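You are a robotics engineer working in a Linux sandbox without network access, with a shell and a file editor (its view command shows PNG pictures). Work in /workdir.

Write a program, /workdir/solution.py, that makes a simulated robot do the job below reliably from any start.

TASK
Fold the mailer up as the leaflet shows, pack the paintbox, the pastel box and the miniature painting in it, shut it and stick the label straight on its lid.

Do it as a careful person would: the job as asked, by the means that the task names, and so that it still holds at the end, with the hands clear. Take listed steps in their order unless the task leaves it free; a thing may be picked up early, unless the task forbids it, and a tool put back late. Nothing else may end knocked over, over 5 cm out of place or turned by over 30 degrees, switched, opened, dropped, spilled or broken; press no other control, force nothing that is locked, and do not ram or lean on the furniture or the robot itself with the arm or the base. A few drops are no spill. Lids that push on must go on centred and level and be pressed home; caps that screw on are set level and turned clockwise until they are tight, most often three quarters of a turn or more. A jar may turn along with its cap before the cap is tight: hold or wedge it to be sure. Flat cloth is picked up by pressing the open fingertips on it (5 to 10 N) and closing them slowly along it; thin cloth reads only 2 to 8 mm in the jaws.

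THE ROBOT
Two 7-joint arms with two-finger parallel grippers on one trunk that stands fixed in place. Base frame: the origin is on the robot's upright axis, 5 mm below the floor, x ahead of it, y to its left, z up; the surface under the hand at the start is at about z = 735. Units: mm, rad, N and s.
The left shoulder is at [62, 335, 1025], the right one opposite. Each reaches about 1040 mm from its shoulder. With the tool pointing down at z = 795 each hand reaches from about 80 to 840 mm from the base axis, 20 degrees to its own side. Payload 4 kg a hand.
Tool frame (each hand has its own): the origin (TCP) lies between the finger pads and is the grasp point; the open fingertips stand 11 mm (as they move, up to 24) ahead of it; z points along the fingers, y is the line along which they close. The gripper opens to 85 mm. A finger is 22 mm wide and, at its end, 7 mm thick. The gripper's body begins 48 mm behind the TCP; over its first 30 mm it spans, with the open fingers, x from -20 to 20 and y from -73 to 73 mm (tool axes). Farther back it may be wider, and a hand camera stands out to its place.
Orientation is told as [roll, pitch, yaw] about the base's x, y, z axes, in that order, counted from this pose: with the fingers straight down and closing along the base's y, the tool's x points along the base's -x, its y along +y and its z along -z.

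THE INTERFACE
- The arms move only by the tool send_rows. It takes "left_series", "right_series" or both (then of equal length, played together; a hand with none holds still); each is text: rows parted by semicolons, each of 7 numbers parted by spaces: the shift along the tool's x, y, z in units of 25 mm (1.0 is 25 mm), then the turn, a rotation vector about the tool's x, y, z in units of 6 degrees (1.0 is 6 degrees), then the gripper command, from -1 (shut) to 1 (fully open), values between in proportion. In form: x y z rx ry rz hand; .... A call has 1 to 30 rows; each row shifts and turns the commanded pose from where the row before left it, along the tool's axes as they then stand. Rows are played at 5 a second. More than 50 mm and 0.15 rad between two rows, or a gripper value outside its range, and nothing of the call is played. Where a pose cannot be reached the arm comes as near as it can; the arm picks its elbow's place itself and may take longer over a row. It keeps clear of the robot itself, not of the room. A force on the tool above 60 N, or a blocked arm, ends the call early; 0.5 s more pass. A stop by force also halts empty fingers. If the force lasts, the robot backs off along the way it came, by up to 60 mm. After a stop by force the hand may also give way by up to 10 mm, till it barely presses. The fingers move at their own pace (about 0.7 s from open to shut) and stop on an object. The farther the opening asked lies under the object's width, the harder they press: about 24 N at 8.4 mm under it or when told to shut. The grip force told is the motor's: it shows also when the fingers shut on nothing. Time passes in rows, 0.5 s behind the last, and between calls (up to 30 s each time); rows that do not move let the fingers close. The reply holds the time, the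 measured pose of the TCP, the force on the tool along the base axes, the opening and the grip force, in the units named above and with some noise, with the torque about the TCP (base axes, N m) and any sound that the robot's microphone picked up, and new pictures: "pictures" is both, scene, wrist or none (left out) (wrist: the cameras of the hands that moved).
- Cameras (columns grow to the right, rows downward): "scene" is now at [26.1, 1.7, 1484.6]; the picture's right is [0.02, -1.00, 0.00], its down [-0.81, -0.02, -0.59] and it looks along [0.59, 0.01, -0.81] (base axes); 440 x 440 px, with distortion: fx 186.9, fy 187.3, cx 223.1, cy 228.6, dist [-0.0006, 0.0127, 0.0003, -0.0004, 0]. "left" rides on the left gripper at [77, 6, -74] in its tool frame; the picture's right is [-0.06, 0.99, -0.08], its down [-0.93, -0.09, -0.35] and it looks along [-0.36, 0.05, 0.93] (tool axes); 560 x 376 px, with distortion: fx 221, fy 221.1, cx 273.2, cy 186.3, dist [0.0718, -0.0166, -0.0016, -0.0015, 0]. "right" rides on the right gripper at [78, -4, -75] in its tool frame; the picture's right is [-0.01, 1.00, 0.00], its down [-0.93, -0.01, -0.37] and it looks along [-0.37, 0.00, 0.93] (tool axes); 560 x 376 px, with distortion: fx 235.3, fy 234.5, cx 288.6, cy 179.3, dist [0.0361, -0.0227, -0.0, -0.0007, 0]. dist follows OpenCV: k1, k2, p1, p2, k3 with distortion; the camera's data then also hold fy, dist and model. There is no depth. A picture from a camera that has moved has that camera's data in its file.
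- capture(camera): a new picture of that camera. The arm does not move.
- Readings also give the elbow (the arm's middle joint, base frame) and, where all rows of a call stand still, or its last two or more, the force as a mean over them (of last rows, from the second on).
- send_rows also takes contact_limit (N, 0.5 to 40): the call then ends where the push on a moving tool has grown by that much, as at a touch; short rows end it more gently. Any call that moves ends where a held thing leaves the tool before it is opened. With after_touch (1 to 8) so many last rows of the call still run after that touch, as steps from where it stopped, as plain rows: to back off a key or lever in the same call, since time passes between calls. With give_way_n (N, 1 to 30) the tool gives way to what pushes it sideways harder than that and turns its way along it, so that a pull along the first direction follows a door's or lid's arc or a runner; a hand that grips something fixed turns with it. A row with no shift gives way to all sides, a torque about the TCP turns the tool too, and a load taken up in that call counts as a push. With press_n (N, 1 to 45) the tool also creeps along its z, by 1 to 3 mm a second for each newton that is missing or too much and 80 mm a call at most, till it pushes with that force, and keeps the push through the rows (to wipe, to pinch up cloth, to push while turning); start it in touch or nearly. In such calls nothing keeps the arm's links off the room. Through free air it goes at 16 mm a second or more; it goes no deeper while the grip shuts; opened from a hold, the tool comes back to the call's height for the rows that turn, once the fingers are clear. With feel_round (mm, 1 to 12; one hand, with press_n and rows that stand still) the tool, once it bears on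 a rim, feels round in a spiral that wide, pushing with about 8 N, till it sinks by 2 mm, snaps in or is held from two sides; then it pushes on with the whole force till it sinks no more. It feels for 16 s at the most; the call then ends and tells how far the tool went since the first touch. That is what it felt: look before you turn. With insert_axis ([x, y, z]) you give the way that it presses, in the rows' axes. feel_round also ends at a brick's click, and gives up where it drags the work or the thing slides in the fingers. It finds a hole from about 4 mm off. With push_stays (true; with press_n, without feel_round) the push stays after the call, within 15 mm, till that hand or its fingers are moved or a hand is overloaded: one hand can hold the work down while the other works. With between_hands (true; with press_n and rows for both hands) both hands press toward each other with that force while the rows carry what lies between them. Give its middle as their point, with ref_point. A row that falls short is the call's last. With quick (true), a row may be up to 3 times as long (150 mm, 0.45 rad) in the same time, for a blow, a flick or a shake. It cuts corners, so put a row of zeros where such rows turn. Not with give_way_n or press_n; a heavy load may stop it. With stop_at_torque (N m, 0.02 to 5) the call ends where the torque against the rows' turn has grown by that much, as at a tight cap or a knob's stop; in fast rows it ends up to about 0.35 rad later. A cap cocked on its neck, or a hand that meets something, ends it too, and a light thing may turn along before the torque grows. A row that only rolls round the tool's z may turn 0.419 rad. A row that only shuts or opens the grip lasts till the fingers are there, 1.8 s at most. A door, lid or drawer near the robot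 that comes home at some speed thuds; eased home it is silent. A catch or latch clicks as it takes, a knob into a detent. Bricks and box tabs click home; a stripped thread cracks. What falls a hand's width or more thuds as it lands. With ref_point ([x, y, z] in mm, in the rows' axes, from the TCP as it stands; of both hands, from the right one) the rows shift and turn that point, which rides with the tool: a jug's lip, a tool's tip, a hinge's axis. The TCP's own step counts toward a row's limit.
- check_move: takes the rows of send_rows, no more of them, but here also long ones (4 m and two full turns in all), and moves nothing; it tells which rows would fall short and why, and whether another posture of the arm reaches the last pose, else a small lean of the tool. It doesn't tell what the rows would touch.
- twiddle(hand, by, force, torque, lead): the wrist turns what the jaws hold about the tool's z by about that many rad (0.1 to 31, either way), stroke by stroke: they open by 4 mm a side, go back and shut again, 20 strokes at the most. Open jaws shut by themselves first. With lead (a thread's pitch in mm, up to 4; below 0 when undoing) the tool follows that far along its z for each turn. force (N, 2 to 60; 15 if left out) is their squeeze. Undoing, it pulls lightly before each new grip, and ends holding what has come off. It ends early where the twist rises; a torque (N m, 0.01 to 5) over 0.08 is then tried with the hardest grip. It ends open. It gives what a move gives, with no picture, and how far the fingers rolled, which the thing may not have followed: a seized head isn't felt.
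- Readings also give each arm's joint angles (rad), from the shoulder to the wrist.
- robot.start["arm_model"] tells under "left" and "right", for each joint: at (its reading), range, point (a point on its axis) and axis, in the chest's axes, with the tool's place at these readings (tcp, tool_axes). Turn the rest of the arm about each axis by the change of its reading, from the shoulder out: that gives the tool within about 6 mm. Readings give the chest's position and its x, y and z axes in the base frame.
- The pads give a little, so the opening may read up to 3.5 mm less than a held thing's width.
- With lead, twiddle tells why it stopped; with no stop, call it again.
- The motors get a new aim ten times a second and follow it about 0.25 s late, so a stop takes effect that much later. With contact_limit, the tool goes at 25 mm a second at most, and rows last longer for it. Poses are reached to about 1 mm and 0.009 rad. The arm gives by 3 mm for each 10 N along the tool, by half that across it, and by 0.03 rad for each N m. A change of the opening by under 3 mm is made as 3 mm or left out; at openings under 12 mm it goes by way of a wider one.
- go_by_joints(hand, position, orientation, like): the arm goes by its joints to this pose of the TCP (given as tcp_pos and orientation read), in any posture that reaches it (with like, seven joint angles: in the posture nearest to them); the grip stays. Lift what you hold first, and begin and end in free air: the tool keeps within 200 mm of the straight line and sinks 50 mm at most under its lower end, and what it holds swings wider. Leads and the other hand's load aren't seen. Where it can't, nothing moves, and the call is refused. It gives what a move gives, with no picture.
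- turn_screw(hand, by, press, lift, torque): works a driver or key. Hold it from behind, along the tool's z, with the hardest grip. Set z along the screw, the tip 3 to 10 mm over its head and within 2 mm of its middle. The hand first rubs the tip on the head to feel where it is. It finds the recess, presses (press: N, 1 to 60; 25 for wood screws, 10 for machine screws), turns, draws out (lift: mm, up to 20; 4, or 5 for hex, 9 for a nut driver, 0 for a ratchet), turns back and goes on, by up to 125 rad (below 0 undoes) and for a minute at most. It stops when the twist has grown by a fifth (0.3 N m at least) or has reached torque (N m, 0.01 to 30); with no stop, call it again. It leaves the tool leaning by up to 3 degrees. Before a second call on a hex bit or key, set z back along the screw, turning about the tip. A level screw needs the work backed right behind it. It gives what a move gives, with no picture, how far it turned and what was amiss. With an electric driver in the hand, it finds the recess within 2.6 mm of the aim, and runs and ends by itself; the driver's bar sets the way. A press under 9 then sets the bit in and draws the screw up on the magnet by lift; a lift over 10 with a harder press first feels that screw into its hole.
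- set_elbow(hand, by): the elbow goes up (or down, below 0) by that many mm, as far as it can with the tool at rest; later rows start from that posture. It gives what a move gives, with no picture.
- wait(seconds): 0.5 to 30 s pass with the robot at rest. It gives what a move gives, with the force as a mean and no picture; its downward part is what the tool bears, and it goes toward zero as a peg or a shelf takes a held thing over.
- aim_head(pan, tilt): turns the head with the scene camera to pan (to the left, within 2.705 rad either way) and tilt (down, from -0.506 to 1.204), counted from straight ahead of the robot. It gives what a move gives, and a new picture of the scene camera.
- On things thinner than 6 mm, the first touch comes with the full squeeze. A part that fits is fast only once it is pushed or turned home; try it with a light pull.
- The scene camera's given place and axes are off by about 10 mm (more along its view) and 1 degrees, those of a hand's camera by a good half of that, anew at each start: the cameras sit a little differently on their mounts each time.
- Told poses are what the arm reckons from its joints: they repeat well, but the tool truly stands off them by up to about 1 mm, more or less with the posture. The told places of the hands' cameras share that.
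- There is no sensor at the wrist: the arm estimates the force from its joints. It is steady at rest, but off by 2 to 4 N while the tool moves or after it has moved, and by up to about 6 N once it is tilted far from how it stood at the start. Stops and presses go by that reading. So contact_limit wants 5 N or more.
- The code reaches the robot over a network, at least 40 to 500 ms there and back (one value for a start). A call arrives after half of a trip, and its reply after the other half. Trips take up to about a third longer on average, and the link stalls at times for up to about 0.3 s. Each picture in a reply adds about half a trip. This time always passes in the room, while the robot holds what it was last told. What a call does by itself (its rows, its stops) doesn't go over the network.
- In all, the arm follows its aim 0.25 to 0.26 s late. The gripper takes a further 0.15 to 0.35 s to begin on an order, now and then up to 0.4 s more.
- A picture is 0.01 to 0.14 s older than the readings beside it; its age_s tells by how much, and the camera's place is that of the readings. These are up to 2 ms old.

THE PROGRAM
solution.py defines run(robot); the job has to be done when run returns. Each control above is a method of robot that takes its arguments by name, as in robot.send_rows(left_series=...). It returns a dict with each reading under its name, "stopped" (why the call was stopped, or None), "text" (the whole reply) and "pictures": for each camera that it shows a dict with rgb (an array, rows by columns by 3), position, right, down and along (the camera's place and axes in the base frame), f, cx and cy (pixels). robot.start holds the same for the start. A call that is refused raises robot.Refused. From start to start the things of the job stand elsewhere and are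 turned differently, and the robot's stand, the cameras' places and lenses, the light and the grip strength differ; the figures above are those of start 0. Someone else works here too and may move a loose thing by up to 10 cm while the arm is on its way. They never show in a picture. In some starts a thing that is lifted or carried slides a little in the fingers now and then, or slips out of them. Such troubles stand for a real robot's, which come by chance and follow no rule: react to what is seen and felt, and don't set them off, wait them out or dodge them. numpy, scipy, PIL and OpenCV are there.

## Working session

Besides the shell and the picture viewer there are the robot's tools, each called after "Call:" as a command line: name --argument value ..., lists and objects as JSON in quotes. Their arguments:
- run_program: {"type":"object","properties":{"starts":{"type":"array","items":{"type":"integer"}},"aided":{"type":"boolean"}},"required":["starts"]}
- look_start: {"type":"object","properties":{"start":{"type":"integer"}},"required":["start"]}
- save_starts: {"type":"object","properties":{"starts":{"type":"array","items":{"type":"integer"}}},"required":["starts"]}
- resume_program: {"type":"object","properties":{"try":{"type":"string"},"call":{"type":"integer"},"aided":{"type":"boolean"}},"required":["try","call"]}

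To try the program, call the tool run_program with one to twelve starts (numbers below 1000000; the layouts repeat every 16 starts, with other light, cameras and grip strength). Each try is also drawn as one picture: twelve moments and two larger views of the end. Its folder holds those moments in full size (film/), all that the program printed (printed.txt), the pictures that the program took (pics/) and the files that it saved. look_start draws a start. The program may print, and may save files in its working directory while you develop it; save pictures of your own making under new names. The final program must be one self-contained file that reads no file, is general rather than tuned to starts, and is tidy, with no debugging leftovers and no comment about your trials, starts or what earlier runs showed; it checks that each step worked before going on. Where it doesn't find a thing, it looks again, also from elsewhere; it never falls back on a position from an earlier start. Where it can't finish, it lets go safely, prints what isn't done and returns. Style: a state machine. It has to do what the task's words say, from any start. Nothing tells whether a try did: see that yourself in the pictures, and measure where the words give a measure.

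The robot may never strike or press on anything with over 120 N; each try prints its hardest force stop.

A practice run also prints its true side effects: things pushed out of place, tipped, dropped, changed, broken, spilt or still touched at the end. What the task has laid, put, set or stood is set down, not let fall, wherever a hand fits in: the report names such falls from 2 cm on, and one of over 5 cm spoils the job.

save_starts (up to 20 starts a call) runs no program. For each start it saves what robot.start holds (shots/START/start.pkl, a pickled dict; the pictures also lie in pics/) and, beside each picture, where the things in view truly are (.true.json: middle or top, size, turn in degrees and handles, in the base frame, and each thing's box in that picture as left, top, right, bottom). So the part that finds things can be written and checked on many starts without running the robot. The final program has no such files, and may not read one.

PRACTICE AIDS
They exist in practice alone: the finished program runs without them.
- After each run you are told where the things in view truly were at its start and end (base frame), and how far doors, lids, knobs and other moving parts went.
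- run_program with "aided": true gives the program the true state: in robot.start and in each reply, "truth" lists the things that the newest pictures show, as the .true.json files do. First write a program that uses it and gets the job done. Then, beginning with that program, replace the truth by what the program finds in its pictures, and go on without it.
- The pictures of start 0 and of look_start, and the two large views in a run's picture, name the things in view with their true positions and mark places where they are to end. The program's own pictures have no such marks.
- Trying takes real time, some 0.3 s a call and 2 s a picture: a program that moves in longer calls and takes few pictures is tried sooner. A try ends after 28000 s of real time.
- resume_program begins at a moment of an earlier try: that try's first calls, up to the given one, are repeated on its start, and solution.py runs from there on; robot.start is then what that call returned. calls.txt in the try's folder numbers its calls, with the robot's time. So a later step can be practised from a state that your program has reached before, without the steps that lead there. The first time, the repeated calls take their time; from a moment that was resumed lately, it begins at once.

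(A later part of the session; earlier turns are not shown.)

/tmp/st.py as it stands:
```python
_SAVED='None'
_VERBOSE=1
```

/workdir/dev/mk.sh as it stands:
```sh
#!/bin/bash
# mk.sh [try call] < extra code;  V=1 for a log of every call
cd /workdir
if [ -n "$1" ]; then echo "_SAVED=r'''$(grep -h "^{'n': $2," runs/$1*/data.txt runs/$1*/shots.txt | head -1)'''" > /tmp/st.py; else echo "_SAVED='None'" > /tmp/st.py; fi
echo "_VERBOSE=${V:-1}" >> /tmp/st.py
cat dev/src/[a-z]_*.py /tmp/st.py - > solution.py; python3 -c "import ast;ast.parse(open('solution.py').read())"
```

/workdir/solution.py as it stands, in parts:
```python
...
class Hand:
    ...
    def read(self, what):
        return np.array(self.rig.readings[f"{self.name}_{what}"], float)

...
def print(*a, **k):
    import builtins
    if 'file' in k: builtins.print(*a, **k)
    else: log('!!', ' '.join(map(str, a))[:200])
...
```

```bash
cd /workdir && cat dev/src/f_survey.py; sed -n 35,70p dev/dry2.py; python3 -m pyflakes --version; python3 -c "import pylint" 
```

```text
# ---------------------------------------------------------------- finding things

LABEL_HALF = vec(50, 47.5)
FEEDER_HEIGHT = 75
CORNERS = np.array([(-1, -1), (1, -1), (1, 1), (-1, 1)], float)


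def grown(mask, cells):
    return ndimage.distance_transform_edt(~mask) <= cells if mask.any() else mask


def patches(mask, least=0):
    """The connected parts of a mask, largest first."""
    labels, count = ndimage.label(mask)
    areas = np.bincount(labels.ravel())
    return [labels == k for k in sorted(range(1, count + 1), key=lambda k: -areas[k]) if areas[k] >= least]


def bounding_frame(points):
    """The least rectangle round level points: its middle's frame, turned by under 45 degrees, and its half size."""
    yaw = wrapped(cv2.minAreaRect(points[:, :2].astype(np.float32))[2], 90)
    local = points @ turn(Z, yaw)
    return level_frame(*turn(Z, yaw) @ (local.max(0) + local.min(0)) / 2, yaw), np.ptp(local, axis=0)[:2] / 2


def tint(rgb):
    """Two numbers for a colour that do not change with its brightness."""
    logs = np.log(rgb + 12)
    return np.stack([logs[..., 0] - logs[..., 1], (logs[..., 0] + logs[..., 1] - 2 * logs[..., 2]) / 1.7], -1)


def mailer_cover(plan, eye, mailer):
    outlines = [frame.point(panel.outline @ np.eye(3)[:2]) for frame, panel in zip(mailer.panel_frames(), PANELS.values())]
    return plan.cover(cast(outline, eye, plan.corner[2]) for outline in outlines)


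def find_mailer(view, guess, yaws):
    """Search a picture for a mailer that is folded like a guess, in any place and turned from it by any of some yaws."""
    height = guess.frame.o[2] + CARD
    plan = Plan(view, vec(560, 0, height), (640, 900), 6)
    white = np.log(np.maximum(whiteness(plan.rgb), 0) + 25)
    white = np.where(plan.seen, white, np.median(white[plan.seen])).astype(np.float32)
    best = (-np.inf,)
    for yaw in yaws:
        shape = guess.shifted(0, 0, yaw)
        points, normals, _ = (part[shape.telling(view.eye)] for part in shape.marks(view.eye))
        stencil = np.zeros((151, 151), np.float32)
        for offset in (-12, -6, 6, 12):
            cells = 75.5 + (cast(points + offset * normals, view.eye, height) - guess.frame.o)[:, :2] / plan.grain
            columns, rows = np.clip(cells, 0, 150).astype(int).T
            np.add.at(stencil, (rows, columns), -np.sign(offset))
        _, score, _, cell = cv2.minMaxLoc(cv2.filter2D(white, -1, stencil))
        best = max(best, (score, yaw, cell))
    return guess._replace(frame=level_frame(*plan.point(best[2]) - Z * CARD, guess.frame.yaw + best[1]))


def fit_mailer(views, guess, creases):
    """Slide and turn a mailer and bend some of its creases, until it meets the edges in the views."""
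    def shape(values):
        return guess.shifted(*values[:3]).bent({name: guess.angle(name) + value for name, value in zip(creases, values[3:])})

    return shape(fit_edges(views, shape, vec(8, 8, 3, *[5] * len(creases)), (14, 8, 4, 2.5)))


def track_mailer(views, guess, creases):
    """Fit a mailer to the views, and search the whole range of each crease whose panels then are not where they seem."""
    best = fit_mailer(views, guess, creases)
    if length(best.frame.o - guess.frame.o) > 10:
        best = fit_mailer(views, guess._replace(frame=best.frame), creases)
    for crease in (name for name in PANELS if name in creases):
        chosen = np.array([hangs_on(name, crease) for name in PANELS])[RIM.panels]
        if agreement(views, best, chosen) < 0.55:
            angles = range(-20, 101 if crease in (FRONT, BACK) else 125, 4)
            other = max((best.bent({crease: angle}) for angle in angles), key=partial(evidence, views, 3))
            if abs(other.angle(crease) - best.angle(crease)) > 4:
                other = fit_mailer(views, other, creases)
                if tally(views, other, 1.3, chosen)[1] > tally(views, best, 1.3, chosen)[1] + 8:
                    best = max(best, other, key=partial(evidence, views, 1.3))
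    return best


class Table(NamedTuple):
    """The table top, in a frame with x toward the wall, and the leaflet that stands on it."""
    frame: Frame
    half: np.ndarray
    leaflet: list

    def inside(self, points):
        return (self.half - abs(self.frame.local(points)[..., :2])).min(-1)

    def top(self):
        return Block(self.frame, (*-self.half - 20, -700), (*self.half + 20, 0))

    def fixtures(self):
        wall = Block(self.frame, (self.half[0] + 10, -2000, -700), (self.half[0] + 500, 2000, 1500))
        return [wall] + self.leaflet


def table_mask(plan, blank):
    """Where a plan shows the same colour as round the blank."""
    colours, brightness = tint(cv2.GaussianBlur(plan.rgb, (0, 0), 1)), plan.rgb.sum(-1)
    ring = grown(blank, 60 / plan.grain) & ~grown(blank, 15 / plan.grain) & plan.seen
    white = np.median(colours[blank & plan.seen], 0)
    wood = np.median(colours[ring], 0) - white
    share = (colours - white) @ wood / (wood @ wood)
    aside = length(colours - white - share[..., None] * wood)
    return (share > 0.55) & (aside < 0.06 + 0.2 * length(wood)) & (brightness > 0.4 * np.median(brightness[ring])) & plan.seen


def find_table(view, mailer):
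    plan = Plan(view, vec(660, 0, mailer.frame.o[2]), (520, 1000), 4)
    blank = mailer_cover(plan, view.eye, mailer)
    wood = ndimage.binary_opening(table_mask(plan, blank), iterations=2)
    frame, half = bounding_frame(plan.points[wood & patches(wood | grown(blank, 4))[0]])
    local = frame.local(plan.points)
    is_pale = plan.rgb.min(-1) > 0.45 * plan.rgb.max(-1)
    covered = (abs(local[..., :2]) < half - 20).all(-1) & is_pale & ~wood & ~grown(blank, 4) & plan.seen
    stands = patches(ndimage.binary_opening(covered, np.ones((7, 7))), least=30000 / plan.grain ** 2)
    return Table(frame, half, [block for patch in stands for block in leaflet_blocks(frame, local[patch])])


def leaflet_blocks(table, hidden):
    """Steps that enclose the leaning leaflet, from the part of the table that it hides."""
    def raggedness(yaw):
        depths = hidden @ turn(Z, yaw)[:, 0]
        return np.percentile(depths, 12) - np.percentile(depths, 0.2)

    yaw = min(range(-30, 31), key=raggedness)
    depths, widths, _ = (hidden @ turn(Z, yaw)).T
    front = np.percentile(depths, 0.2) - 6
    foot = widths[depths < front + 50]
    return [Block(table.times(level_frame(0, 0, 0, yaw)), (front + setback, foot.min() - 8, 0), (front + 205, foot.max() + 8, height))
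            for setback, height in ((0, 70), (25, 140), (50, 210), (75, 275))]


class Label(NamedTuple):
    """A flat label, in a frame with y toward the head of its text."""
    frame: Frame
    is_white = True

    def marks(self, eye):
        points, normals = (np.array(part) @ np.eye(3)[:2] for part in zip(*outline_marks(CORNERS * LABEL_HALF, 3)))
        return self.frame.point(points), normals @ self.frame.R.T, np.cross(Z, normals) @ self.frame.R.T

    def telling(self, eye):
        return True

    def shifted(self, x, y, yaw, z=0):
        return Label(self.frame.times(level_frame(x, y, z, yaw)))

    def feeder(self):
        return [Block(self.frame, (-62, -25, -FEEDER_HEIGHT), (62, 97, 2)), Block(self.frame, (-50, -48, -3), (50, 48, 2))]


def find_label(view, mailer, table):
    """Search a picture for the white label, and tell by the dark feeder under it which way it faces."""
    plan = Plan(view, vec(580, 0, table.frame.o[2] + FEEDER_HEIGHT), (440, 800), 2.5)
    blank = mailer_cover(plan, view.eye, mailer)
    free = ~grown(blank, 2) & plan.seen & (table.inside(plan.points) > -90)
    white = np.log(ndimage.grey_closing(plan.rgb.min(-1), 5) + 20)
    white[~free] = np.median(white[free])
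    is_off_table = table.inside(cast(plan.points, view.eye, table.frame.o[2])) < 0
    darkness = ~(table_mask(plan, blank) | is_off_table) - np.log(plan.rgb.max(-1) + 20)
    offsets = np.stack(np.meshgrid(*[np.arange(-34, 35) * plan.grain] * 2), -1)
    found = []
    for yaw in range(0, 90, 5):
        beyond = abs(offsets @ turn(Z, yaw)[:2, :2]).max(-1) - LABEL_HALF.mean()
        paper, border = abs(beyond + 10) < 10, abs(beyond - 5) < 5
        contrasts = cv2.filter2D(white, -1, paper / paper.sum() - border / border.sum())
        _, contrast, _, cell = cv2.minMaxLoc(contrasts, free.astype(np.uint8))
        for facing in range(yaw, 360, 90):
            label = Label(level_frame(*plan.point(cell), facing))
            feeder, sheet = (plan.cover([cast(block.corners(), view.eye, plan.corner[2])]) for block in label.feeder())
            beside = grown(feeder | sheet, 8) & ~feeder & ~sheet
            found.append((contrast + darkness[feeder & ~sheet].mean() - darkness[beside].mean(), label))
    return max(found, key=lambda entry: entry[0])[1]


def printed_share(view, middle):
    """How much of the level patch round a point is taken by fine dark print."""
    brightness = Plan(view, middle, (32, 32), 1.5).rgb.sum(-1)
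    return (brightness < 0.92 * ndimage.grey_closing(brightness, 7)).mean()


def fit_level(views, shape, leeway, reaches=(7, 4, 2.5, 2.5)):
    """Slide and turn a shape, and raise or resize it if more leeways are given, until it meets the edges in the views."""
    return shape.shifted(*fit_edges(views, lambda values: shape.shifted(*values), vec(*leeway), reaches))


PAINTING, PASTELS, PAINTBOX = "miniature painting", "pastel box", "paintbox"
USUAL_HALF = {PAINTING: vec(38, 25.5), PASTELS: vec(35, 24), PAINTBOX: vec(55, 23)}
ITEM_HEIGHT = 16


class Item(NamedTuple):
    """A flat box, in a frame under its middle with x along its length."""
    frame: Frame
    half: np.ndarray
    is_white = False

    def marks(self, eye):
        points, normals = (np.array(part) for part in zip(*outline_marks(CORNERS, 0.1)))
        points, normals = self.frame.point(points * self.half @ np.eye(3)[:2]), normals @ self.frame.R.T[:2]
        is_turned_away = ((points - eye) * normals).sum(1, keepdims=True) > 0
        return points + Z * ITEM_HEIGHT * is_turned_away, normals, np.cross(Z, normals)

    def telling(self, eye):
        return True

    def shifted(self, x, y, yaw, longer=0, wider=0):
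        return Item(self.frame.times(level_frame(x, y, 0, yaw)), self.half + (longer, wider))

    def moved(self, shift):
        return Item(Frame(self.frame.o + shift, self.frame.R), self.half)

    def block(self):
        return Block(self.frame, (*-self.half, 0), (*self.half, ITEM_HEIGHT + 1))


def best_rectangle(plan, half, figure, colour, allowed):
    """The rectangle that is most filled with a figure and a colour, and has least of the figure round it: score, yaw and cell."""
    offsets = np.stack(np.meshgrid(*[np.arange(-round(80 / plan.grain), round(80 / plan.grain) + 1) * plan.grain] * 2), -1)
    best = (-np.inf,)
    for yaw in range(0, 180, 6):
        beyond = (abs(offsets @ turn(Z, yaw)[:2, :2]) - half).max(-1)
        top, border = (part / part.sum() for part in (beyond < 0, abs(beyond - 7) < 7))
        scores = cv2.filter2D(figure, -1, top - border) + cv2.filter2D(colour, -1, top)
        _, score, _, cell = cv2.minMaxLoc(scores, allowed.astype(np.uint8))
        best = max(best, (score, yaw, cell))
    return best


def likely_items(name, plan, ground):
    """What looks like an item on the ground of a plan, best first: found by size and colours, and placed by its outline."""
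    if not ground.any():
        return
    logs = np.log(plan.rgb + 12.0, dtype=float)
    logs = np.where(ground[..., None], logs, np.median(logs[ground], 0))
    coarse = ndimage.median_filter(logs[::round(20 / plan.grain), ::round(20 / plan.grain)], (15, 15, 1))
    red, green, blue = np.moveaxis(logs - cv2.resize(coarse, logs.shape[1::-1]), -1, 0) * ground
    odd = np.minimum(1, np.hypot(red - green, green - blue) / 0.35 + np.maximum(abs(green) - 0.2, 0) / 0.4)
    teal, purple = (red - green < -0.3) & (red < -0.1), (blue - green > 0.35) & (red - green > 0.05)
    orange = ((red - green > 0.08) | (red - blue > 0.3)) & (blue - green < 0.1)
    by_purple_stripe = grown(ndimage.distance_transform_edt(purple) > 7 / plan.grain, 26 / plan.grain)
    colour = {PAINTING: 2.5 * purple - teal - 0.8 * orange,
              PASTELS: 0.15 + 0.6 * orange - 2.0 * by_purple_stripe - purple - 3.0 * teal,
              PAINTBOX: 1.0 * teal - orange}[name]
    figure = np.tanh((np.hypot(red - green, green - blue) + 0.2 * abs(green)) / 0.2) ** 2
    for _ in range(4):
        score, _, cell = best_rectangle(plan, USUAL_HALF[name], odd, colour, ground)
        if score < 0.4:
            return
        near = length(plan.points - plan.point(cell)) < 38
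        _, yaw, cell = best_rectangle(plan, USUAL_HALF[name], figure, 0 * colour, near)
        item = Item(level_frame(*plan.point(cell) - Z * ITEM_HEIGHT, yaw), USUAL_HALF[name])
        top = (abs(item.frame.local(plan.points)[..., :2]) < item.half).all(-1)
        if colour[top].mean() > 0.05:
            yield item
        ground = ground & ~near & ~grown(top, 15 / plan.grain)


def fit_item(view, guess):
    """An item as it meets the edges in a close view, or None if they are not the edges of such a thing."""
    item = fit_level([view], guess, (8, 8, 5, 4, 3), (14, 7, 4))
    return item if agreement([view], item, tolerance=2) > 0.5 and abs(item.half / guess.half - 1).max() < 0.18 else None


def shows_in_mailer(name, view, mailer):
    """Whether enough of an item's colour is to be seen between the mailer's walls."""
    plan = Plan(view, mailer.frame.point((0, 0, 65)), (120, 120), 2)
    logs = np.log(plan.rgb[(abs(mailer.frame.local(plan.points)[..., :2]) < (84, 50)).all(-1)] + 12)
    red, green, blue = (logs - np.median(logs, 0)).T
    is_coloured, least_share = {PAINTING: ((blue - green > 0.2) & (red - green > 0.05), 0.03),
                                PASTELS: ((red - green > 0.15) & (blue - green < -0.1), 0.07),
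                                PAINTBOX: (red - green < -0.2, 0.03)}[name]
    return is_coloured.mean() > least_share


            if 'label' in T: j.label=Label(level_frame(*T['label']['centre'],T['label']['yaw']))
            else: f=T['label feeder']; j.label=Label(level_frame(*f['centre'][:2],z+75,f['yaw'])).shifted(0,-36,0)
            j.items={k:Item(level_frame(*T[k]['centre'][:2],z,T[k]['yaw']),np.array(T[k]['size'][:2])/2) for k in USUAL_HALF}
        def calibrate(j): pass
        def plan(j):
            f=f'/tmp/places{n}.txt'
            if not os.path.exists(f): Job.plan(j); np.set_printoptions(precision=12); open(f,'w').write(repr(j.places)); np.set_printoptions(precision=1)
            j.places=eval(open(f).read(),{**globals(),'array':np.array}); j.spot_item(0)
        def spot_item(j,names):
            for s in SIDES: j.stand_aside(s)
        def view(j,c): return None
        def search_item(j,name,*a): return j.items[name]
        def inspect(j,side,creases=(),doubts=()): return j.mailer_views(side)
        def lies_in_mailer(j,n,s): j.inspect(s); return True
        def measure_item(j,name): j.look_down(j.items[name].frame.o,240); r.least[NAMES[j.nearer_side(j.items[name].frame.o)]]=2*j.items[name].half[1]; return j.items[name]
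        def set_down(j,side,*a): v=Job.set_down(j,side,*a); r.least[NAMES[side]]=0; return v
        def roll_side(j,s): r.least[NAMES[s]]=9; r.click=1; Job.roll_side(j,s); r.click=0
        def hold(j,s,*a):
            r.least[NAMES[s]]=9; r.keep=1; Job.hold(j,s,*a); r.keep=0
        def withdraw(j,s):
            if s in j.holds and not getattr(r,'keep',0) and not r.click: r.least[NAMES[s]]=0
            Job.withdraw(j,s)
        def label_paths(j,s,k): r.least[NAMES[s]]=0.6; return Job.label_paths(j,s,k)
        def measure_label(j):
            s=j.nearer_side(j.label.frame.o); j.stand_aside(-s); [j.look(s, j.label.frame.point((x, -60, 220)), j.label.frame.o) for x in (-80, 80)]
    if os.path.exists('/workdir/dev/dry_more.py'): exec(open('/workdir/dev/dry_more.py').read(),{**globals(),'J':J,'r':r})
    j=J(r)
    def each():
        v=min(h.arm.slack(r.q[h.name]) for h in j.hands.values())
        if v<r.slack: r.slack=v; r.where=where()
        v=min(90*(r.q[h.name][3]**2-.0225) for h in j.hands.values())
        if v<r.far[0] and state.name not in('MAKE_ROOM','ALIGN_BLANK') and 'look' not in where(): r.far=(round(v),where())
        (c1,r1),(c2,r2)=[h.arm.balls(r.q[h.name][None],hand_balls(r.c[h.name][2])) for h in j.hands.values()]
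        g=Surroundings([],c2[0],r2).gaps(c1,r1).min()
        if g<r.gap[0]: r.gap=(round(g),where())
        g=min(clearance(c,q,j.hands[1].body[:3]+j.fixtures()).min() for c,q in ((c1,r1),(c2,r2)))
python3.13: No module named pyflakes
Traceback (most recent call last):
  File "<string>", line 1, in <module>
    import pylint
ModuleNotFoundError: No module named 'pylint'
```

```bash
cd /workdir && V=1 dev/mk.sh </dev/null && python3 - <<'E'
import ast,builtins,symtable
src=open('solution.py').read()
t=symtable.symtable(src,'s','exec')
top={s.get_name() for s in t.get_symbols() if s.is_assigned() or s.is_imported() or s.is_namespace()}
def walk(t):
    for s in t.get_symbols():
        if s.is_global() and s.is_referenced() and s.get_name() not in top and not hasattr(builtins,s.get_name()): print('undefined',s.get_name(),t.get_name())
    for c in t.get_children(): walk(c)
walk(t)
tree=ast.parse(src)
attrs={n.attr for n in ast.walk(tree) if isinstance(n,ast.Attribute) and isinstance(n.value,ast.Name) and n.value.id=='self' and isinstance(n.ctx,ast.Load)}
defs={n.name for n in ast.walk(tree) if isinstance(n,ast.FunctionDef)}|{n.attr for n in ast.walk(tree) if isinstance(n,ast.Attribute) and isinstance(n.ctx,ast.Store)}|{n.target.id for n in ast.walk(tree) if isinstance(n,ast.AnnAssign)}
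print(attrs-defs)
E
```

```text
undefined self top
undefined spy step2
undefined spy inspect2
undefined spy mv2
undefined spy run
{'MARGIN', '_replace'}
```

Call:
run_program --starts '[119,120,121,122,123,124,125,126,127,128,129,130]' --aided true

```text
start 119: the program ran to its end; ended at 1660 s after 897 calls; force stops 0; side effects: none; picture: runs/075_start119/film.png
truly, at the start (base frame, mm): mailer middle [411.0, -88.0, 730.0], turned -134.0 degrees; paintbox middle [462.0, 171.0, 736.0], turned 9.0 degrees; mailer inside top [414.0, -91.0, 731.0], turned -134.0 degrees; pastel box middle [421.0, 272.0, 736.0], turned 104.0 degrees; miniature painting middle [624.0, 126.0, 736.0], turned -55.0 degrees; label middle [409.0, -492.0, 803.0], turned -88.0 degrees; mailer right lid wing middle [464.0, -297.0, 730.0], turned to 0.0 degrees (shut 90.0, open 0.0); mailer lid middle [543.0, -216.0, 730.0], turned to -0.0 degrees (shut 90.0, open 0.0); mailer tuck flap middle [606.0, -276.0, 730.0], turned to -0.0 degrees (shut 90.0, open 0.0); mailer right back ear middle [393.0, -238.0, 730.0], turned to 0.0 degrees (shut 90.0, open 0.0); label feeder middle [445.0, -491.0, 766.0], turned -88.0 degrees; mailer back wall middle [478.0, -152.0, 730.0], turned to -0.0 degrees (shut 90.0, open 0.0); mailer left inner wall middle [557.0, 63.0, 730.0], turned to 0.0 degrees (shut 90.0, open 0.0); mailer left front ear middle [429.0, 62.0, 730.0], turned to -0.0 degrees (shut 90.0, open 0.0); mailer left wall top middle [531.0, 36.0, 730.0], turned to 0.0 degrees (shut 90.0, open 0.0); mailer left outer wall middle [504.0, 8.0, 730.0], turned to -0.0 degrees (shut 90.0, open 0.0)
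truly, at the end (base frame, mm): label middle [523.0, -1.0, 800.0], turned -71.0 degrees; label feeder middle [440.0, -493.0, 766.0], turned -88.0 degrees
truly, parts that move: mailer right lid wing turns from 90 (shut) to 0 (open) degrees: 0 at the start, 0 to 157.5 on the way, 93.7 at the end; mailer lid turns from 90 (shut) to 0 (open) degrees: -0 at the start, -3.1 to 91.4 on the way, 91.3 at the end; mailer tuck flap turns from 90 (shut) to 0 (open) degrees: -0 at the start, -0 to 117.8 on the way, 88.3 at the end; mailer right back ear turns from 90 (shut) to 0 (open) degrees: 0 at the start, -27.6 to 157.3 on the way, 89.5 at the end; mailer back wall turns from 90 (shut) to 0 (open) degrees: -0 at the start, -0 to 147.7 on the way, 91 at the end; mailer left inner wall turns from 90 (shut) to 0 (open) degrees: 0 at the start, 0 to 109.8 on the way, 93.1 at the end; mailer left front ear turns from 90 (shut) to 0 (open) degrees: -0 at the start, -23.2 to 154.5 on the way, 89.5 at the end; mailer left wall top turns from 90 (shut) to 0 (open) degrees: 0 at the start, -0.2 to 99.2 on the way, 86.3 at the end

start 120: the program ran to its end; ended at 1940 s after 978 calls; force stops 0; side effects: none; picture: runs/075_start120/film.png
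truly, at the start (base frame, mm): mailer middle [593.0, -53.0, 729.0], turned 77.0 degrees; paintbox middle [591.0, 326.0, 736.0], turned 116.0 degrees; mailer inside top [589.0, -52.0, 731.0], turned 77.0 degrees; pastel box middle [499.0, 313.0, 736.0], turned 12.0 degrees; miniature painting middle [400.0, 242.0, 736.0], turned -96.0 degrees; label middle [569.0, -365.0, 803.0], turned -92.0 degrees; mailer left wall top middle [553.0, -220.0, 729.0], turned to 0.0 degrees (shut 90.0, open 0.0); mailer left back ear middle [477.0, -149.0, 729.0], turned to 0.0 degrees (shut 90.0, open 0.0); mailer left outer wall middle [562.0, -183.0, 729.0], turned to -0.0 degrees (shut 90.0, open 0.0); mailer left inner wall middle [545.0, -257.0, 729.0], turned to 0.0 degrees (shut 90.0, open 0.0); label feeder middle [605.0, -366.0, 765.0], turned -92.0 degrees; mailer left lid wing middle [389.0, -120.0, 729.0], turned to 0.0 degrees (shut 90.0, open 0.0); mailer left front ear middle [654.0, -191.0, 729.0], turned to -0.0 degrees (shut 90.0, open 0.0); mailer right lid wing middle [441.0, 100.0, 729.0], turned to 0.0 degrees (shut 90.0, open 0.0); mailer right back ear middle [533.0, 86.0, 729.0], turned to 0.0 degrees (shut 90.0, open 0.0); mailer back wall middle [503.0, -31.0, 729.0], turned to -0.0 degrees (shut 90.0, open 0.0)
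truly, at the end (base frame, mm): label middle [512.0, -55.0, 799.0], turned -72.0 degrees
truly, parts that move: mailer left wall top turns from 90 (shut) to 0 (open) degrees: 0 at the start, -0.3 to 99.2 on the way, 81.9 at the end; mailer left back ear turns from 90 (shut) to 0 (open) degrees: 0 at the start, -27.8 to 153.2 on the way, 89.5 at the end; mailer left outer wall turns from 90 (shut) to 0 (open) degrees: -0 at the start, -1.2 to 90.3 on the way, 89.7 at the end; mailer left inner wall turns from 90 (shut) to 0 (open) degrees: 0 at the start, 0 to 109.1 on the way, 97.5 at the end; mailer left lid wing turns from 90 (shut) to 0 (open) degrees: 0 at the start, 0 to 158.5 on the way, 93.9 at the end; mailer left front ear turns from 90 (shut) to 0 (open) degrees: -0 at the start, -21.1 to 151.7 on the way, 89.5 at the end; mailer right lid wing turns from 90 (shut) to 0 (open) degrees: 0 at the start, 0 to 156.8 on the way, 90.8 at the end; mailer right back ear turns from 90 (shut) to 0 (open) degrees: 0 at the start, -27.8 to 157.7 on the way, 89.5 at the end

start 121: the program ran to its end; ended at 1794 s after 977 calls; force stops 0; side effects: none; picture: runs/075_start121/film.png
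truly, at the start (base frame, mm): mailer middle [438.0, -150.0, 732.0], turned -93.0 degrees; paintbox middle [631.0, 302.0, 739.0], turned -5.0 degrees; mailer inside top [442.0, -150.0, 734.0], turned -93.0 degrees; pastel box middle [715.0, 213.0, 739.0], turned -106.0 degrees; miniature painting middle [696.0, 71.0, 738.0], turned 165.0 degrees; label middle [471.0, -498.0, 806.0], turned -88.0 degrees; mailer left inner wall middle [450.0, 59.0, 732.0], turned to 0.0 degrees (shut 90.0, open 0.0); mailer left wall top middle [448.0, 21.0, 732.0], turned to 0.0 degrees (shut 90.0, open 0.0); mailer left back ear middle [536.0, -35.0, 732.0], turned to 0.0 degrees (shut 90.0, open 0.0); mailer left outer wall middle [446.0, -17.0, 732.0], turned to -0.0 degrees (shut 90.0, open 0.0); mailer right back ear middle [523.0, -276.0, 732.0], turned to 0.0 degrees (shut 90.0, open 0.0); mailer right outer wall middle [431.0, -284.0, 732.0], turned to -0.0 degrees (shut 90.0, open 0.0); mailer left lid wing middle [628.0, -48.0, 732.0], turned to 0.0 degrees (shut 90.0, open 0.0); mailer right wall top middle [429.0, -322.0, 732.0], turned to 0.0 degrees (shut 90.0, open 0.0); mailer back wall middle [531.0, -156.0, 732.0], turned to -0.0 degrees (shut 90.0, open 0.0); mailer right inner wall middle [427.0, -359.0, 732.0], turned to 0.0 degrees (shut 90.0, open 0.0)
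truly, at the end (base frame, mm): label middle [519.0, -25.0, 802.0], turned -71.0 degrees
truly, parts that move: mailer left inner wall turns from 90 (shut) to 0 (open) degrees: 0 at the start, 0 to 109 on the way, 97.2 at the end; mailer left wall top turns from 90 (shut) to 0 (open) degrees: 0 at the start, -0.3 to 99.2 on the way, 82.1 at the end; mailer left back ear turns from 90 (shut) to 0 (open) degrees: 0 at the start, -27.8 to 154.8 on the way, 89.5 at the end; mailer left outer wall turns from 90 (shut) to 0 (open) degrees: -0 at the start, -1.2 to 90.3 on the way, 89.7 at the end; mailer right back ear turns from 90 (shut) to 0 (open) degrees: 0 at the start, -27.8 to 158.7 on the way, 89.5 at the end; mailer right outer wall turns from 90 (shut) to 0 (open) degrees: -0 at the start, -0 to 90.3 on the way, 89.6 at the end; mailer left lid wing turns from 90 (shut) to 0 (open) degrees: 0 at the start, 0 to 158.1 on the way, 93.7 at the end; mailer right wall top turns from 90 (shut) to 0 (open) degrees: 0 at the start, -0.1 to 98.8 on the way, 92 at the end

start 122: the program ran to its end; ended at 1850 s after 994 calls; force stops 0; side effects: none; picture: runs/075_start122/film.png
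truly, at the start (base frame, mm): mailer middle [509.0, -20.0, 725.0], turned -126.0 degrees; paintbox middle [496.0, 319.0, 732.0], turned 173.0 degrees; mailer inside top [513.0, -23.0, 727.0], turned -126.0 degrees; pastel box middle [610.0, 398.0, 731.0], turned 58.0 degrees; miniature painting middle [427.0, 216.0, 732.0], turned 166.0 degrees; label middle [702.0, -356.0, 799.0], turned -75.0 degrees; mailer right back ear middle [513.0, -172.0, 725.0], turned to 0.0 degrees (shut 90.0, open 0.0); mailer back wall middle [585.0, -74.0, 725.0], turned to -0.0 degrees (shut 90.0, open 0.0); mailer right outer wall middle [432.0, -129.0, 725.0], turned to -0.0 degrees (shut 90.0, open 0.0); mailer right lid wing middle [592.0, -219.0, 725.0], turned to 0.0 degrees (shut 90.0, open 0.0); mailer right wall top middle [409.0, -160.0, 725.0], turned to 0.0 degrees (shut 90.0, open 0.0); mailer lid middle [658.0, -127.0, 725.0], turned to -0.0 degrees (shut 90.0, open 0.0); mailer right inner wall middle [387.0, -191.0, 725.0], turned to 0.0 degrees (shut 90.0, open 0.0); mailer right front ear middle [365.0, -65.0, 725.0], turned to -0.0 degrees (shut 90.0, open 0.0); mailer front wall middle [434.0, 33.0, 725.0], turned to 0.0 degrees (shut 90.0, open 0.0); mailer left front ear middle [506.0, 131.0, 725.0], turned to -0.0 degrees (shut 90.0, open 0.0)
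truly, at the end (base frame, mm): label middle [510.0, -22.0, 795.0], turned -72.0 degrees
truly, parts that move: mailer right back ear turns from 90 (shut) to 0 (open) degrees: 0 at the start, -27.5 to 156.2 on the way, 89.5 at the end; mailer back wall turns from 90 (shut) to 0 (open) degrees: -0 at the start, -0 to 147.6 on the way, 91 at the end; mailer right outer wall turns from 90 (shut) to 0 (open) degrees: -0 at the start, -0 to 90.4 on the way, 89.6 at the end; mailer right lid wing turns from 90 (shut) to 0 (open) degrees: 0 at the start, 0 to 158.3 on the way, 93.8 at the end; mailer right wall top turns from 90 (shut) to 0 (open) degrees: 0 at the start, -0.2 to 98.9 on the way, 86.4 at the end; mailer lid turns from 90 (shut) to 0 (open) degrees: -0 at the start, -3.8 to 91.4 on the way, 91.4 at the end; mailer right inner wall turns from 90 (shut) to 0 (open) degrees: 0 at the start, 0 to 109.2 on the way, 93 at the end; mailer right front ear turns from 90 (shut) to 0 (open) degrees: -0 at the start, -22.6 to 155.5 on the way, 89.5 at the end

start 123: the program ran to its end; ended at 2247 s after 1034 calls; force stops 0; side effects: none; picture: runs/075_start123/film.png
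truly, at the start (base frame, mm): mailer middle [428.0, -232.0, 741.0], turned 30.0 degrees; paintbox middle [681.0, 187.0, 748.0], turned -80.0 degrees; mailer inside top [426.0, -229.0, 743.0], turned 30.0 degrees; pastel box middle [644.0, 45.0, 748.0], turned -7.0 degrees; miniature painting middle [436.0, 155.0, 748.0], turned -22.0 degrees; label middle [259.0, -492.0, 815.0], turned -109.0 degrees; mailer right lid wing middle [434.0, -17.0, 741.0], turned to 0.0 degrees (shut 90.0, open 0.0); mailer front wall middle [474.0, -312.0, 741.0], turned to 0.0 degrees (shut 90.0, open 0.0); mailer tuck flap middle [292.0, 2.0, 741.0], turned to -0.0 degrees (shut 90.0, open 0.0); mailer right back ear middle [487.0, -93.0, 741.0], turned to 0.0 degrees (shut 90.0, open 0.0); mailer lid middle [336.0, -74.0, 741.0], turned to -0.0 degrees (shut 90.0, open 0.0); mailer left front ear middle [369.0, -372.0, 741.0], turned to -0.0 degrees (shut 90.0, open 0.0); mailer right front ear middle [578.0, -251.0, 741.0], turned to -0.0 degrees (shut 90.0, open 0.0); mailer left outer wall middle [313.0, -299.0, 741.0], turned to -0.0 degrees (shut 90.0, open 0.0); mailer right outer wall middle [544.0, -165.0, 741.0], turned to -0.0 degrees (shut 90.0, open 0.0); mailer back wall middle [382.0, -152.0, 741.0], turned to -0.0 degrees (shut 90.0, open 0.0)
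truly, at the end (base frame, mm): label middle [515.0, -25.0, 811.0], turned -68.0 degrees; label feeder middle [292.0, -503.0, 777.0], turned -109.0 degrees
truly, parts that move: mailer right lid wing turns from 90 (shut) to 0 (open) degrees: 0 at the start, 0 to 156.9 on the way, 93 at the end; mailer front wall turns from 90 (shut) to 0 (open) degrees: 0 at the start, 0 to 146.6 on the way, 89.4 at the end; mailer tuck flap turns from 90 (shut) to 0 (open) degrees: -0 at the start, -0 to 120.6 on the way, 88.3 at the end; mailer right back ear turns from 90 (shut) to 0 (open) degrees: 0 at the start, -27.8 to 155 on the way, 89.5 at the end; mailer lid turns from 90 (shut) to 0 (open) degrees: -0 at the start, -3.8 to 91.4 on the way, 91.4 at the end; mailer left front ear turns from 90 (shut) to 0 (open) degrees: -0 at the start, -23.4 to 149.4 on the way, 89.5 at the end; mailer right front ear turns from 90 (shut) to 0 (open) degrees: -0 at the start, -23.4 to 154.4 on the way, 89.5 at the end; mailer left outer wall turns from 90 (shut) to 0 (open) degrees: -0 at the start, -1 to 90.4 on the way, 89.6 at the end

start 124: the program ran to its end; ended at 1931 s after 987 calls; force stops 0; side effects: none; picture: runs/075_start124/film.png
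truly, at the start (base frame, mm): mailer middle [565.0, -97.0, 725.0], turned 19.0 degrees; paintbox middle [393.0, 423.0, 732.0], turned 73.0 degrees; mailer inside top [564.0, -93.0, 726.0], turned 19.0 degrees; pastel box middle [631.0, 289.0, 731.0], turned 127.0 degrees; miniature painting middle [520.0, 314.0, 731.0], turned -115.0 degrees; label middle [497.0, -370.0, 798.0], turned -59.0 degrees; mailer left front ear middle [480.0, -222.0, 725.0], turned to -0.0 degrees (shut 90.0, open 0.0); mailer front wall middle [595.0, -184.0, 725.0], turned to 0.0 degrees (shut 90.0, open 0.0); mailer left outer wall middle [439.0, -140.0, 725.0], turned to -0.0 degrees (shut 90.0, open 0.0); label feeder middle [527.0, -351.0, 761.0], turned -59.0 degrees; mailer left wall top middle [402.0, -153.0, 725.0], turned to 0.0 degrees (shut 90.0, open 0.0); mailer left inner wall middle [367.0, -165.0, 725.0], turned to 0.0 degrees (shut 90.0, open 0.0); mailer left back ear middle [421.0, -50.0, 725.0], turned to 0.0 degrees (shut 90.0, open 0.0); mailer back wall middle [535.0, -10.0, 725.0], turned to -0.0 degrees (shut 90.0, open 0.0); mailer right front ear middle [708.0, -144.0, 725.0], turned to -0.0 degrees (shut 90.0, open 0.0); mailer tuck flap middle [477.0, 159.0, 725.0], turned to -0.0 degrees (shut 90.0, open 0.0)
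truly, at the end (base frame, mm): mailer middle [530.0, 118.0, 725.0], turned -74.0 degrees; label middle [545.0, 93.0, 795.0], turned -74.0 degrees
truly, parts that move: mailer left front ear turns from 90 (shut) to 0 (open) degrees: -0 at the start, -21.9 to 154.9 on the way, 89.5 at the end; mailer front wall turns from 90 (shut) to 0 (open) degrees: 0 at the start, 0 to 146 on the way, 89.3 at the end; mailer left outer wall turns from 90 (shut) to 0 (open) degrees: -0 at the start, -0.1 to 90.3 on the way, 89.7 at the end; mailer left wall top turns from 90 (shut) to 0 (open) degrees: 0 at the start, -0.2 to 99.2 on the way, 81.6 at the end; mailer left inner wall turns from 90 (shut) to 0 (open) degrees: 0 at the start, 0 to 110.3 on the way, 97.7 at the end; mailer left back ear turns from 90 (shut) to 0 (open) degrees: 0 at the start, -27.9 to 155.4 on the way, 89.5 at the end; mailer back wall turns from 90 (shut) to 0 (open) degrees: -0 at the start, -0 to 148.3 on the way, 91 at the end; mailer right front ear turns from 90 (shut) to 0 (open) degrees: -0 at the start, -21.9 to 154.2 on the way, 89.5 at the end

start 125: the program ran to its end; ended at 2381 s after 1246 calls; force stops 0; side effects: art label is still touched; picture: runs/075_start125/film.png
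truly, at the start (base frame, mm): mailer middle [481.0, -44.0, 729.0], turned -90.0 degrees; paintbox middle [386.0, 335.0, 735.0], turned 157.0 degrees; mailer inside top [485.0, -44.0, 731.0], turned -90.0 degrees; pastel box middle [543.0, 290.0, 736.0], turned 163.0 degrees; miniature painting middle [665.0, 156.0, 735.0], turned -76.0 degrees; label middle [646.0, -337.0, 803.0], turned -49.0 degrees; mailer right wall top middle [481.0, -215.0, 729.0], turned to 0.0 degrees (shut 90.0, open 0.0); mailer right outer wall middle [481.0, -177.0, 729.0], turned to -0.0 degrees (shut 90.0, open 0.0); mailer right inner wall middle [481.0, -253.0, 729.0], turned to 0.0 degrees (shut 90.0, open 0.0); mailer right back ear middle [572.0, -164.0, 729.0], turned to 0.0 degrees (shut 90.0, open 0.0); mailer right front ear middle [390.0, -164.0, 729.0], turned to -0.0 degrees (shut 90.0, open 0.0); label feeder middle [673.0, -314.0, 765.0], turned -49.0 degrees; mailer right lid wing middle [664.0, -156.0, 729.0], turned to 0.0 degrees (shut 90.0, open 0.0); mailer left inner wall middle [481.0, 166.0, 729.0], turned to 0.0 degrees (shut 90.0, open 0.0); mailer back wall middle [574.0, -43.0, 729.0], turned to -0.0 degrees (shut 90.0, open 0.0); mailer front wall middle [389.0, -44.0, 729.0], turned to 0.0 degrees (shut 90.0, open 0.0)
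truly, at the end (base frame, mm): label middle [158.0, 672.0, 994.0], turned -14.0 degrees
truly, parts that move: mailer right wall top turns from 90 (shut) to 0 (open) degrees: 0 at the start, -0.1 to 98.8 on the way, 92.1 at the end; mailer right outer wall turns from 90 (shut) to 0 (open) degrees: -0 at the start, -0 to 90.3 on the way, 89.6 at the end; mailer right inner wall turns from 90 (shut) to 0 (open) degrees: 0 at the start, 0 to 109.5 on the way, 87.3 at the end; mailer right back ear turns from 90 (shut) to 0 (open) degrees: 0 at the start, -27.1 to 156.6 on the way, 89.5 at the end; mailer right front ear turns from 90 (shut) to 0 (open) degrees: -0 at the start, -21.9 to 155 on the way, 89.5 at the end; mailer right lid wing turns from 90 (shut) to 0 (open) degrees: 0 at the start, 0 to 157.2 on the way, 93.1 at the end; mailer left inner wall turns from 90 (shut) to 0 (open) degrees: 0 at the start, 0 to 109.3 on the way, 96.1 at the end; mailer back wall turns from 90 (shut) to 0 (open) degrees: -0 at the start, -0 to 147.5 on the way, 91 at the end

start 126: the program ran to its end; ended at 2295 s after 1117 calls; force stops 0; side effects: none; picture: runs/075_start126/film.png
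truly, at the start (base frame, mm): mailer middle [499.0, 38.0, 731.0], turned -89.0 degrees; paintbox middle [554.0, 481.0, 737.0], turned 165.0 degrees; mailer inside top [503.0, 38.0, 732.0], turned -89.0 degrees; pastel box middle [639.0, 267.0, 737.0], turned 90.0 degrees; miniature painting middle [419.0, 342.0, 738.0], turned 105.0 degrees; label middle [488.0, -299.0, 804.0], turned -98.0 degrees; mailer right outer wall middle [502.0, -95.0, 731.0], turned to -0.0 degrees (shut 90.0, open 0.0); mailer right wall top middle [502.0, -134.0, 731.0], turned to 0.0 degrees (shut 90.0, open 0.0); mailer right back ear middle [593.0, -81.0, 731.0], turned to 0.0 degrees (shut 90.0, open 0.0); mailer right inner wall middle [503.0, -171.0, 731.0], turned to 0.0 degrees (shut 90.0, open 0.0); mailer right front ear middle [410.0, -84.0, 731.0], turned to -0.0 degrees (shut 90.0, open 0.0); mailer back wall middle [592.0, 40.0, 731.0], turned to -0.0 degrees (shut 90.0, open 0.0); mailer right lid wing middle [685.0, -71.0, 731.0], turned to 0.0 degrees (shut 90.0, open 0.0); label feeder middle [523.0, -304.0, 767.0], turned -98.0 degrees; mailer front wall middle [407.0, 36.0, 731.0], turned to 0.0 degrees (shut 90.0, open 0.0); mailer lid middle [683.0, 42.0, 731.0], turned to -0.0 degrees (shut 90.0, open 0.0)
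truly, at the end (base frame, mm): label middle [531.0, 93.0, 800.0], turned -77.0 degrees
truly, parts that move: mailer right outer wall turns from 90 (shut) to 0 (open) degrees: -0 at the start, -0 to 90.3 on the way, 89.6 at the end; mailer right wall top turns from 90 (shut) to 0 (open) degrees: 0 at the start, -0.1 to 98.7 on the way, 92.5 at the end; mailer right back ear turns from 90 (shut) to 0 (open) degrees: 0 at the start, -25.5 to 158.5 on the way, 89.5 at the end; mailer right inner wall turns from 90 (shut) to 0 (open) degrees: 0 at the start, 0 to 110.2 on the way, 86.9 at the end; mailer right front ear turns from 90 (shut) to 0 (open) degrees: -0 at the start, -22 to 155.4 on the way, 89.5 at the end; mailer back wall turns from 90 (shut) to 0 (open) degrees: -0 at the start, -0 to 147.1 on the way, 91 at the end; mailer right lid wing turns from 90 (shut) to 0 (open) degrees: 0 at the start, 0 to 157.5 on the way, 93.6 at the end; mailer front wall turns from 90 (shut) to 0 (open) degrees: 0 at the start, 0 to 146 on the way, 89.4 at the end

start 127: the program ran to its end; ended at 1841 s after 948 calls; force stops 0; side effects: none; picture: runs/075_start127/film.png
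truly, at the start (base frame, mm): mailer middle [397.0, -26.0, 728.0], turned -89.0 degrees; paintbox middle [585.0, 221.0, 734.0], turned -107.0 degrees; mailer inside top [401.0, -26.0, 729.0], turned -89.0 degrees; pastel box middle [473.0, 367.0, 734.0], turned -70.0 degrees; miniature painting middle [643.0, 422.0, 735.0], turned 37.0 degrees; label middle [447.0, -392.0, 801.0], turned -101.0 degrees; mailer right lid wing middle [582.0, -136.0, 728.0], turned to 0.0 degrees (shut 90.0, open 0.0); mailer right back ear middle [490.0, -145.0, 728.0], turned to 0.0 degrees (shut 90.0, open 0.0); mailer back wall middle [490.0, -25.0, 728.0], turned to -0.0 degrees (shut 90.0, open 0.0); mailer lid middle [581.0, -23.0, 728.0], turned to -0.0 degrees (shut 90.0, open 0.0); mailer right outer wall middle [399.0, -160.0, 728.0], turned to -0.0 degrees (shut 90.0, open 0.0); mailer left inner wall middle [394.0, 184.0, 728.0], turned to 0.0 degrees (shut 90.0, open 0.0); mailer tuck flap middle [668.0, -22.0, 728.0], turned to -0.0 degrees (shut 90.0, open 0.0); mailer right wall top middle [400.0, -198.0, 728.0], turned to 0.0 degrees (shut 90.0, open 0.0); mailer left wall top middle [394.0, 146.0, 728.0], turned to 0.0 degrees (shut 90.0, open 0.0); mailer left back ear middle [486.0, 96.0, 728.0], turned to 0.0 degrees (shut 90.0, open 0.0)
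truly, at the end (base frame, mm): label middle [534.0, 94.0, 797.0], turned -71.0 degrees
truly, parts that move: mailer right lid wing turns from 90 (shut) to 0 (open) degrees: 0 at the start, 0 to 157.1 on the way, 92 at the end; mailer right back ear turns from 90 (shut) to 0 (open) degrees: 0 at the start, -27.8 to 156.5 on the way, 89.5 at the end; mailer back wall turns from 90 (shut) to 0 (open) degrees: -0 at the start, -0 to 148.1 on the way, 91 at the end; mailer lid turns from 90 (shut) to 0 (open) degrees: -0 at the start, -3.5 to 91.4 on the way, 91.4 at the end; mailer right outer wall turns from 90 (shut) to 0 (open) degrees: -0 at the start, -0 to 90.3 on the way, 89.6 at the end; mailer left inner wall turns from 90 (shut) to 0 (open) degrees: 0 at the start, 0 to 109.6 on the way, 94.8 at the end; mailer tuck flap turns from 90 (shut) to 0 (open) degrees: -0 at the start, -0.3 to 119.1 on the way, 88.3 at the end; mailer right wall top turns from 90 (shut) to 0 (open) degrees: 0 at the start, -0.1 to 98.7 on the way, 93.3 at the end

start 128: the program ran to its end; ended at 1866 s after 954 calls; force stops 0; side effects: none; picture: runs/075_start128/film.png
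truly, at the start (base frame, mm): mailer middle [557.0, 91.0, 737.0], turned -127.0 degrees; paintbox middle [356.0, 318.0, 744.0], turned 103.0 degrees; mailer inside top [560.0, 89.0, 738.0], turned -127.0 degrees; pastel box middle [559.0, 418.0, 743.0], turned 17.0 degrees; miniature painting middle [462.0, 380.0, 743.0], turned 172.0 degrees; label middle [511.0, -239.0, 810.0], turned -100.0 degrees; mailer right inner wall middle [430.0, -75.0, 737.0], turned to 0.0 degrees (shut 90.0, open 0.0); mailer right wall top middle [453.0, -45.0, 737.0], turned to 0.0 degrees (shut 90.0, open 0.0); mailer right front ear middle [411.0, 51.0, 737.0], turned to -0.0 degrees (shut 90.0, open 0.0); mailer right outer wall middle [476.0, -15.0, 737.0], turned to -0.0 degrees (shut 90.0, open 0.0); mailer right back ear middle [556.0, -60.0, 737.0], turned to 0.0 degrees (shut 90.0, open 0.0); mailer left front ear middle [558.0, 242.0, 737.0], turned to -0.0 degrees (shut 90.0, open 0.0); leaflet middle [859.0, 454.0, 868.0], turned -83.0 degrees; mailer front wall middle [484.0, 147.0, 737.0], turned to 0.0 degrees (shut 90.0, open 0.0); label feeder middle [546.0, -245.0, 773.0], turned -100.0 degrees; mailer left inner wall middle [684.0, 258.0, 737.0], turned to 0.0 degrees (shut 90.0, open 0.0)
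truly, at the end (base frame, mm): mailer middle [451.0, 1.0, 737.0], turned -81.0 degrees; label middle [453.0, -24.0, 806.0], turned -79.0 degrees
truly, parts that move: mailer right inner wall turns from 90 (shut) to 0 (open) degrees: 0 at the start, 0 to 109.9 on the way, 86.9 at the end; mailer right wall top turns from 90 (shut) to 0 (open) degrees: 0 at the start, -0.5 to 98.7 on the way, 92.5 at the end; mailer right front ear turns from 90 (shut) to 0 (open) degrees: -0 at the start, -21.8 to 155 on the way, 89.5 at the end; mailer right outer wall turns from 90 (shut) to 0 (open) degrees: -0 at the start, -0.1 to 90.4 on the way, 89.6 at the end; mailer right back ear turns from 90 (shut) to 0 (open) degrees: 0 at the start, -27.8 to 155.4 on the way, 89.5 at the end; mailer left front ear turns from 90 (shut) to 0 (open) degrees: -0 at the start, -21.8 to 155.7 on the way, 89.5 at the end; mailer front wall turns from 90 (shut) to 0 (open) degrees: 0 at the start, 0 to 146.1 on the way, 89.4 at the end; mailer left inner wall turns from 90 (shut) to 0 (open) degrees: 0 at the start, 0 to 110.6 on the way, 96.7 at the end

start 129: the program ran to its end; ended at 1988 s after 1026 calls; force stops 0; side effects: none; picture: runs/075_start129/film.png
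truly, at the start (base frame, mm): mailer middle [604.0, -268.0, 725.0], turned 83.0 degrees; paintbox middle [571.0, 197.0, 731.0], turned -72.0 degrees; mailer inside top [600.0, -267.0, 726.0], turned 83.0 degrees; pastel box middle [598.0, 55.0, 732.0], turned 107.0 degrees; miniature painting middle [460.0, 154.0, 731.0], turned 58.0 degrees; label middle [379.0, -497.0, 798.0], turned -107.0 degrees; mailer left back ear middle [498.0, -376.0, 725.0], turned to 0.0 degrees (shut 90.0, open 0.0); label feeder middle [413.0, -507.0, 761.0], turned -107.0 degrees; mailer left outer wall middle [587.0, -400.0, 725.0], turned to -0.0 degrees (shut 90.0, open 0.0); mailer left lid wing middle [408.0, -356.0, 725.0], turned to 0.0 degrees (shut 90.0, open 0.0); mailer left wall top middle [582.0, -438.0, 725.0], turned to 0.0 degrees (shut 90.0, open 0.0); mailer back wall middle [512.0, -256.0, 725.0], turned to -0.0 degrees (shut 90.0, open 0.0); mailer left inner wall middle [577.0, -475.0, 725.0], turned to 0.0 degrees (shut 90.0, open 0.0); mailer lid middle [422.0, -244.0, 725.0], turned to -0.0 degrees (shut 90.0, open 0.0); mailer left front ear middle [679.0, -399.0, 725.0], turned to -0.0 degrees (shut 90.0, open 0.0); mailer front wall middle [695.0, -279.0, 725.0], turned to 0.0 degrees (shut 90.0, open 0.0)
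truly, at the end (base frame, mm): label middle [521.0, -26.0, 794.0], turned -71.0 degrees; label feeder middle [411.0, -507.0, 761.0], turned -107.0 degrees
truly, parts that move: mailer left back ear turns from 90 (shut) to 0 (open) degrees: 0 at the start, -27.8 to 155 on the way, 89.5 at the end; mailer left outer wall turns from 90 (shut) to 0 (open) degrees: -0 at the start, -1.7 to 90.3 on the way, 89.6 at the end; mailer left lid wing turns from 90 (shut) to 0 (open) degrees: 0 at the start, 0 to 157.1 on the way, 92.9 at the end; mailer left wall top turns from 90 (shut) to 0 (open) degrees: 0 at the start, -0.2 to 99.1 on the way, 82.9 at the end; mailer back wall turns from 90 (shut) to 0 (open) degrees: -0 at the start, -0 to 148.2 on the way, 90.9 at the end; mailer left inner wall turns from 90 (shut) to 0 (open) degrees: 0 at the start, 0 to 108.9 on the way, 96.5 at the end; mailer lid turns from 90 (shut) to 0 (open) degrees: -0 at the start, -3.7 to 91.5 on the way, 91.5 at the end; mailer left front ear turns from 90 (shut) to 0 (open) degrees: -0 at the start, -22.7 to 154.6 on the way, 89.5 at the end

start 130: the program ran to its end; ended at 2040 s after 944 calls; force stops 0; side effects: none; picture: runs/075_start130/film.png
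truly, at the start (base frame, mm): mailer middle [590.0, 252.0, 733.0], turned -180.0 degrees; paintbox middle [557.0, 462.0, 739.0], turned 157.0 degrees; mailer inside top [590.0, 248.0, 734.0], turned -180.0 degrees; pastel box middle [395.0, 534.0, 740.0], turned -127.0 degrees; miniature painting middle [398.0, 388.0, 740.0], turned -76.0 degrees; label middle [476.0, -143.0, 806.0], turned -75.0 degrees; mailer right lid wing middle [478.0, 68.0, 733.0], turned to 0.0 degrees (shut 90.0, open 0.0); label feeder middle [511.0, -134.0, 769.0], turned -75.0 degrees; mailer right back ear middle [470.0, 160.0, 733.0], turned to 0.0 degrees (shut 90.0, open 0.0); mailer tuck flap middle [591.0, -19.0, 733.0], turned to -0.0 degrees (shut 90.0, open 0.0); mailer lid middle [591.0, 68.0, 733.0], turned to -0.0 degrees (shut 90.0, open 0.0); mailer right inner wall middle [381.0, 251.0, 733.0], turned to 0.0 degrees (shut 90.0, open 0.0); mailer right wall top middle [418.0, 251.0, 733.0], turned to 0.0 degrees (shut 90.0, open 0.0); mailer right outer wall middle [457.0, 251.0, 733.0], turned to -0.0 degrees (shut 90.0, open 0.0); mailer back wall middle [591.0, 159.0, 733.0], turned to -0.0 degrees (shut 90.0, open 0.0); mailer right front ear middle [469.0, 343.0, 733.0], turned to -0.0 degrees (shut 90.0, open 0.0)
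truly, at the end (base frame, mm): mailer middle [530.0, 212.0, 733.0], turned -98.0 degrees; paintbox middle [521.0, 213.0, 776.0], turned 82.0 degrees; pastel box middle [527.0, 213.0, 760.0], turned 172.0 degrees; miniature painting middle [528.0, 212.0, 743.0], turned 172.0 degrees; label middle [476.0, -143.0, 806.0], turned -75.0 degrees
truly, parts that move: mailer right lid wing turns from 90 (shut) to 0 (open) degrees: 0 at the start, 0 to 154.6 on the way, 90.9 at the end; mailer right back ear turns from 90 (shut) to 0 (open) degrees: 0 at the start, -27.1 to 159.2 on the way, 89.5 at the end; mailer tuck flap turns from 90 (shut) to 0 (open) degrees: -0 at the start, -0.1 to 88 on the way, 51.1 at the end; mailer lid turns from 90 (shut) to 0 (open) degrees: -0 at the start, -3.8 to 9.4 on the way, 0.2 at the end; mailer right inner wall turns from 90 (shut) to 0 (open) degrees: 0 at the start, 0 to 110.3 on the way, 92.7 at the end; mailer right wall top turns from 90 (shut) to 0 (open) degrees: 0 at the start, -0.4 to 98.8 on the way, 86.7 at the end; mailer right outer wall turns from 90 (shut) to 0 (open) degrees: -0 at the start, -0 to 90.3 on the way, 89.6 at the end; mailer back wall turns from 90 (shut) to 0 (open) degrees: -0 at the start, -0 to 147.4 on the way, 89.4 at the end
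```

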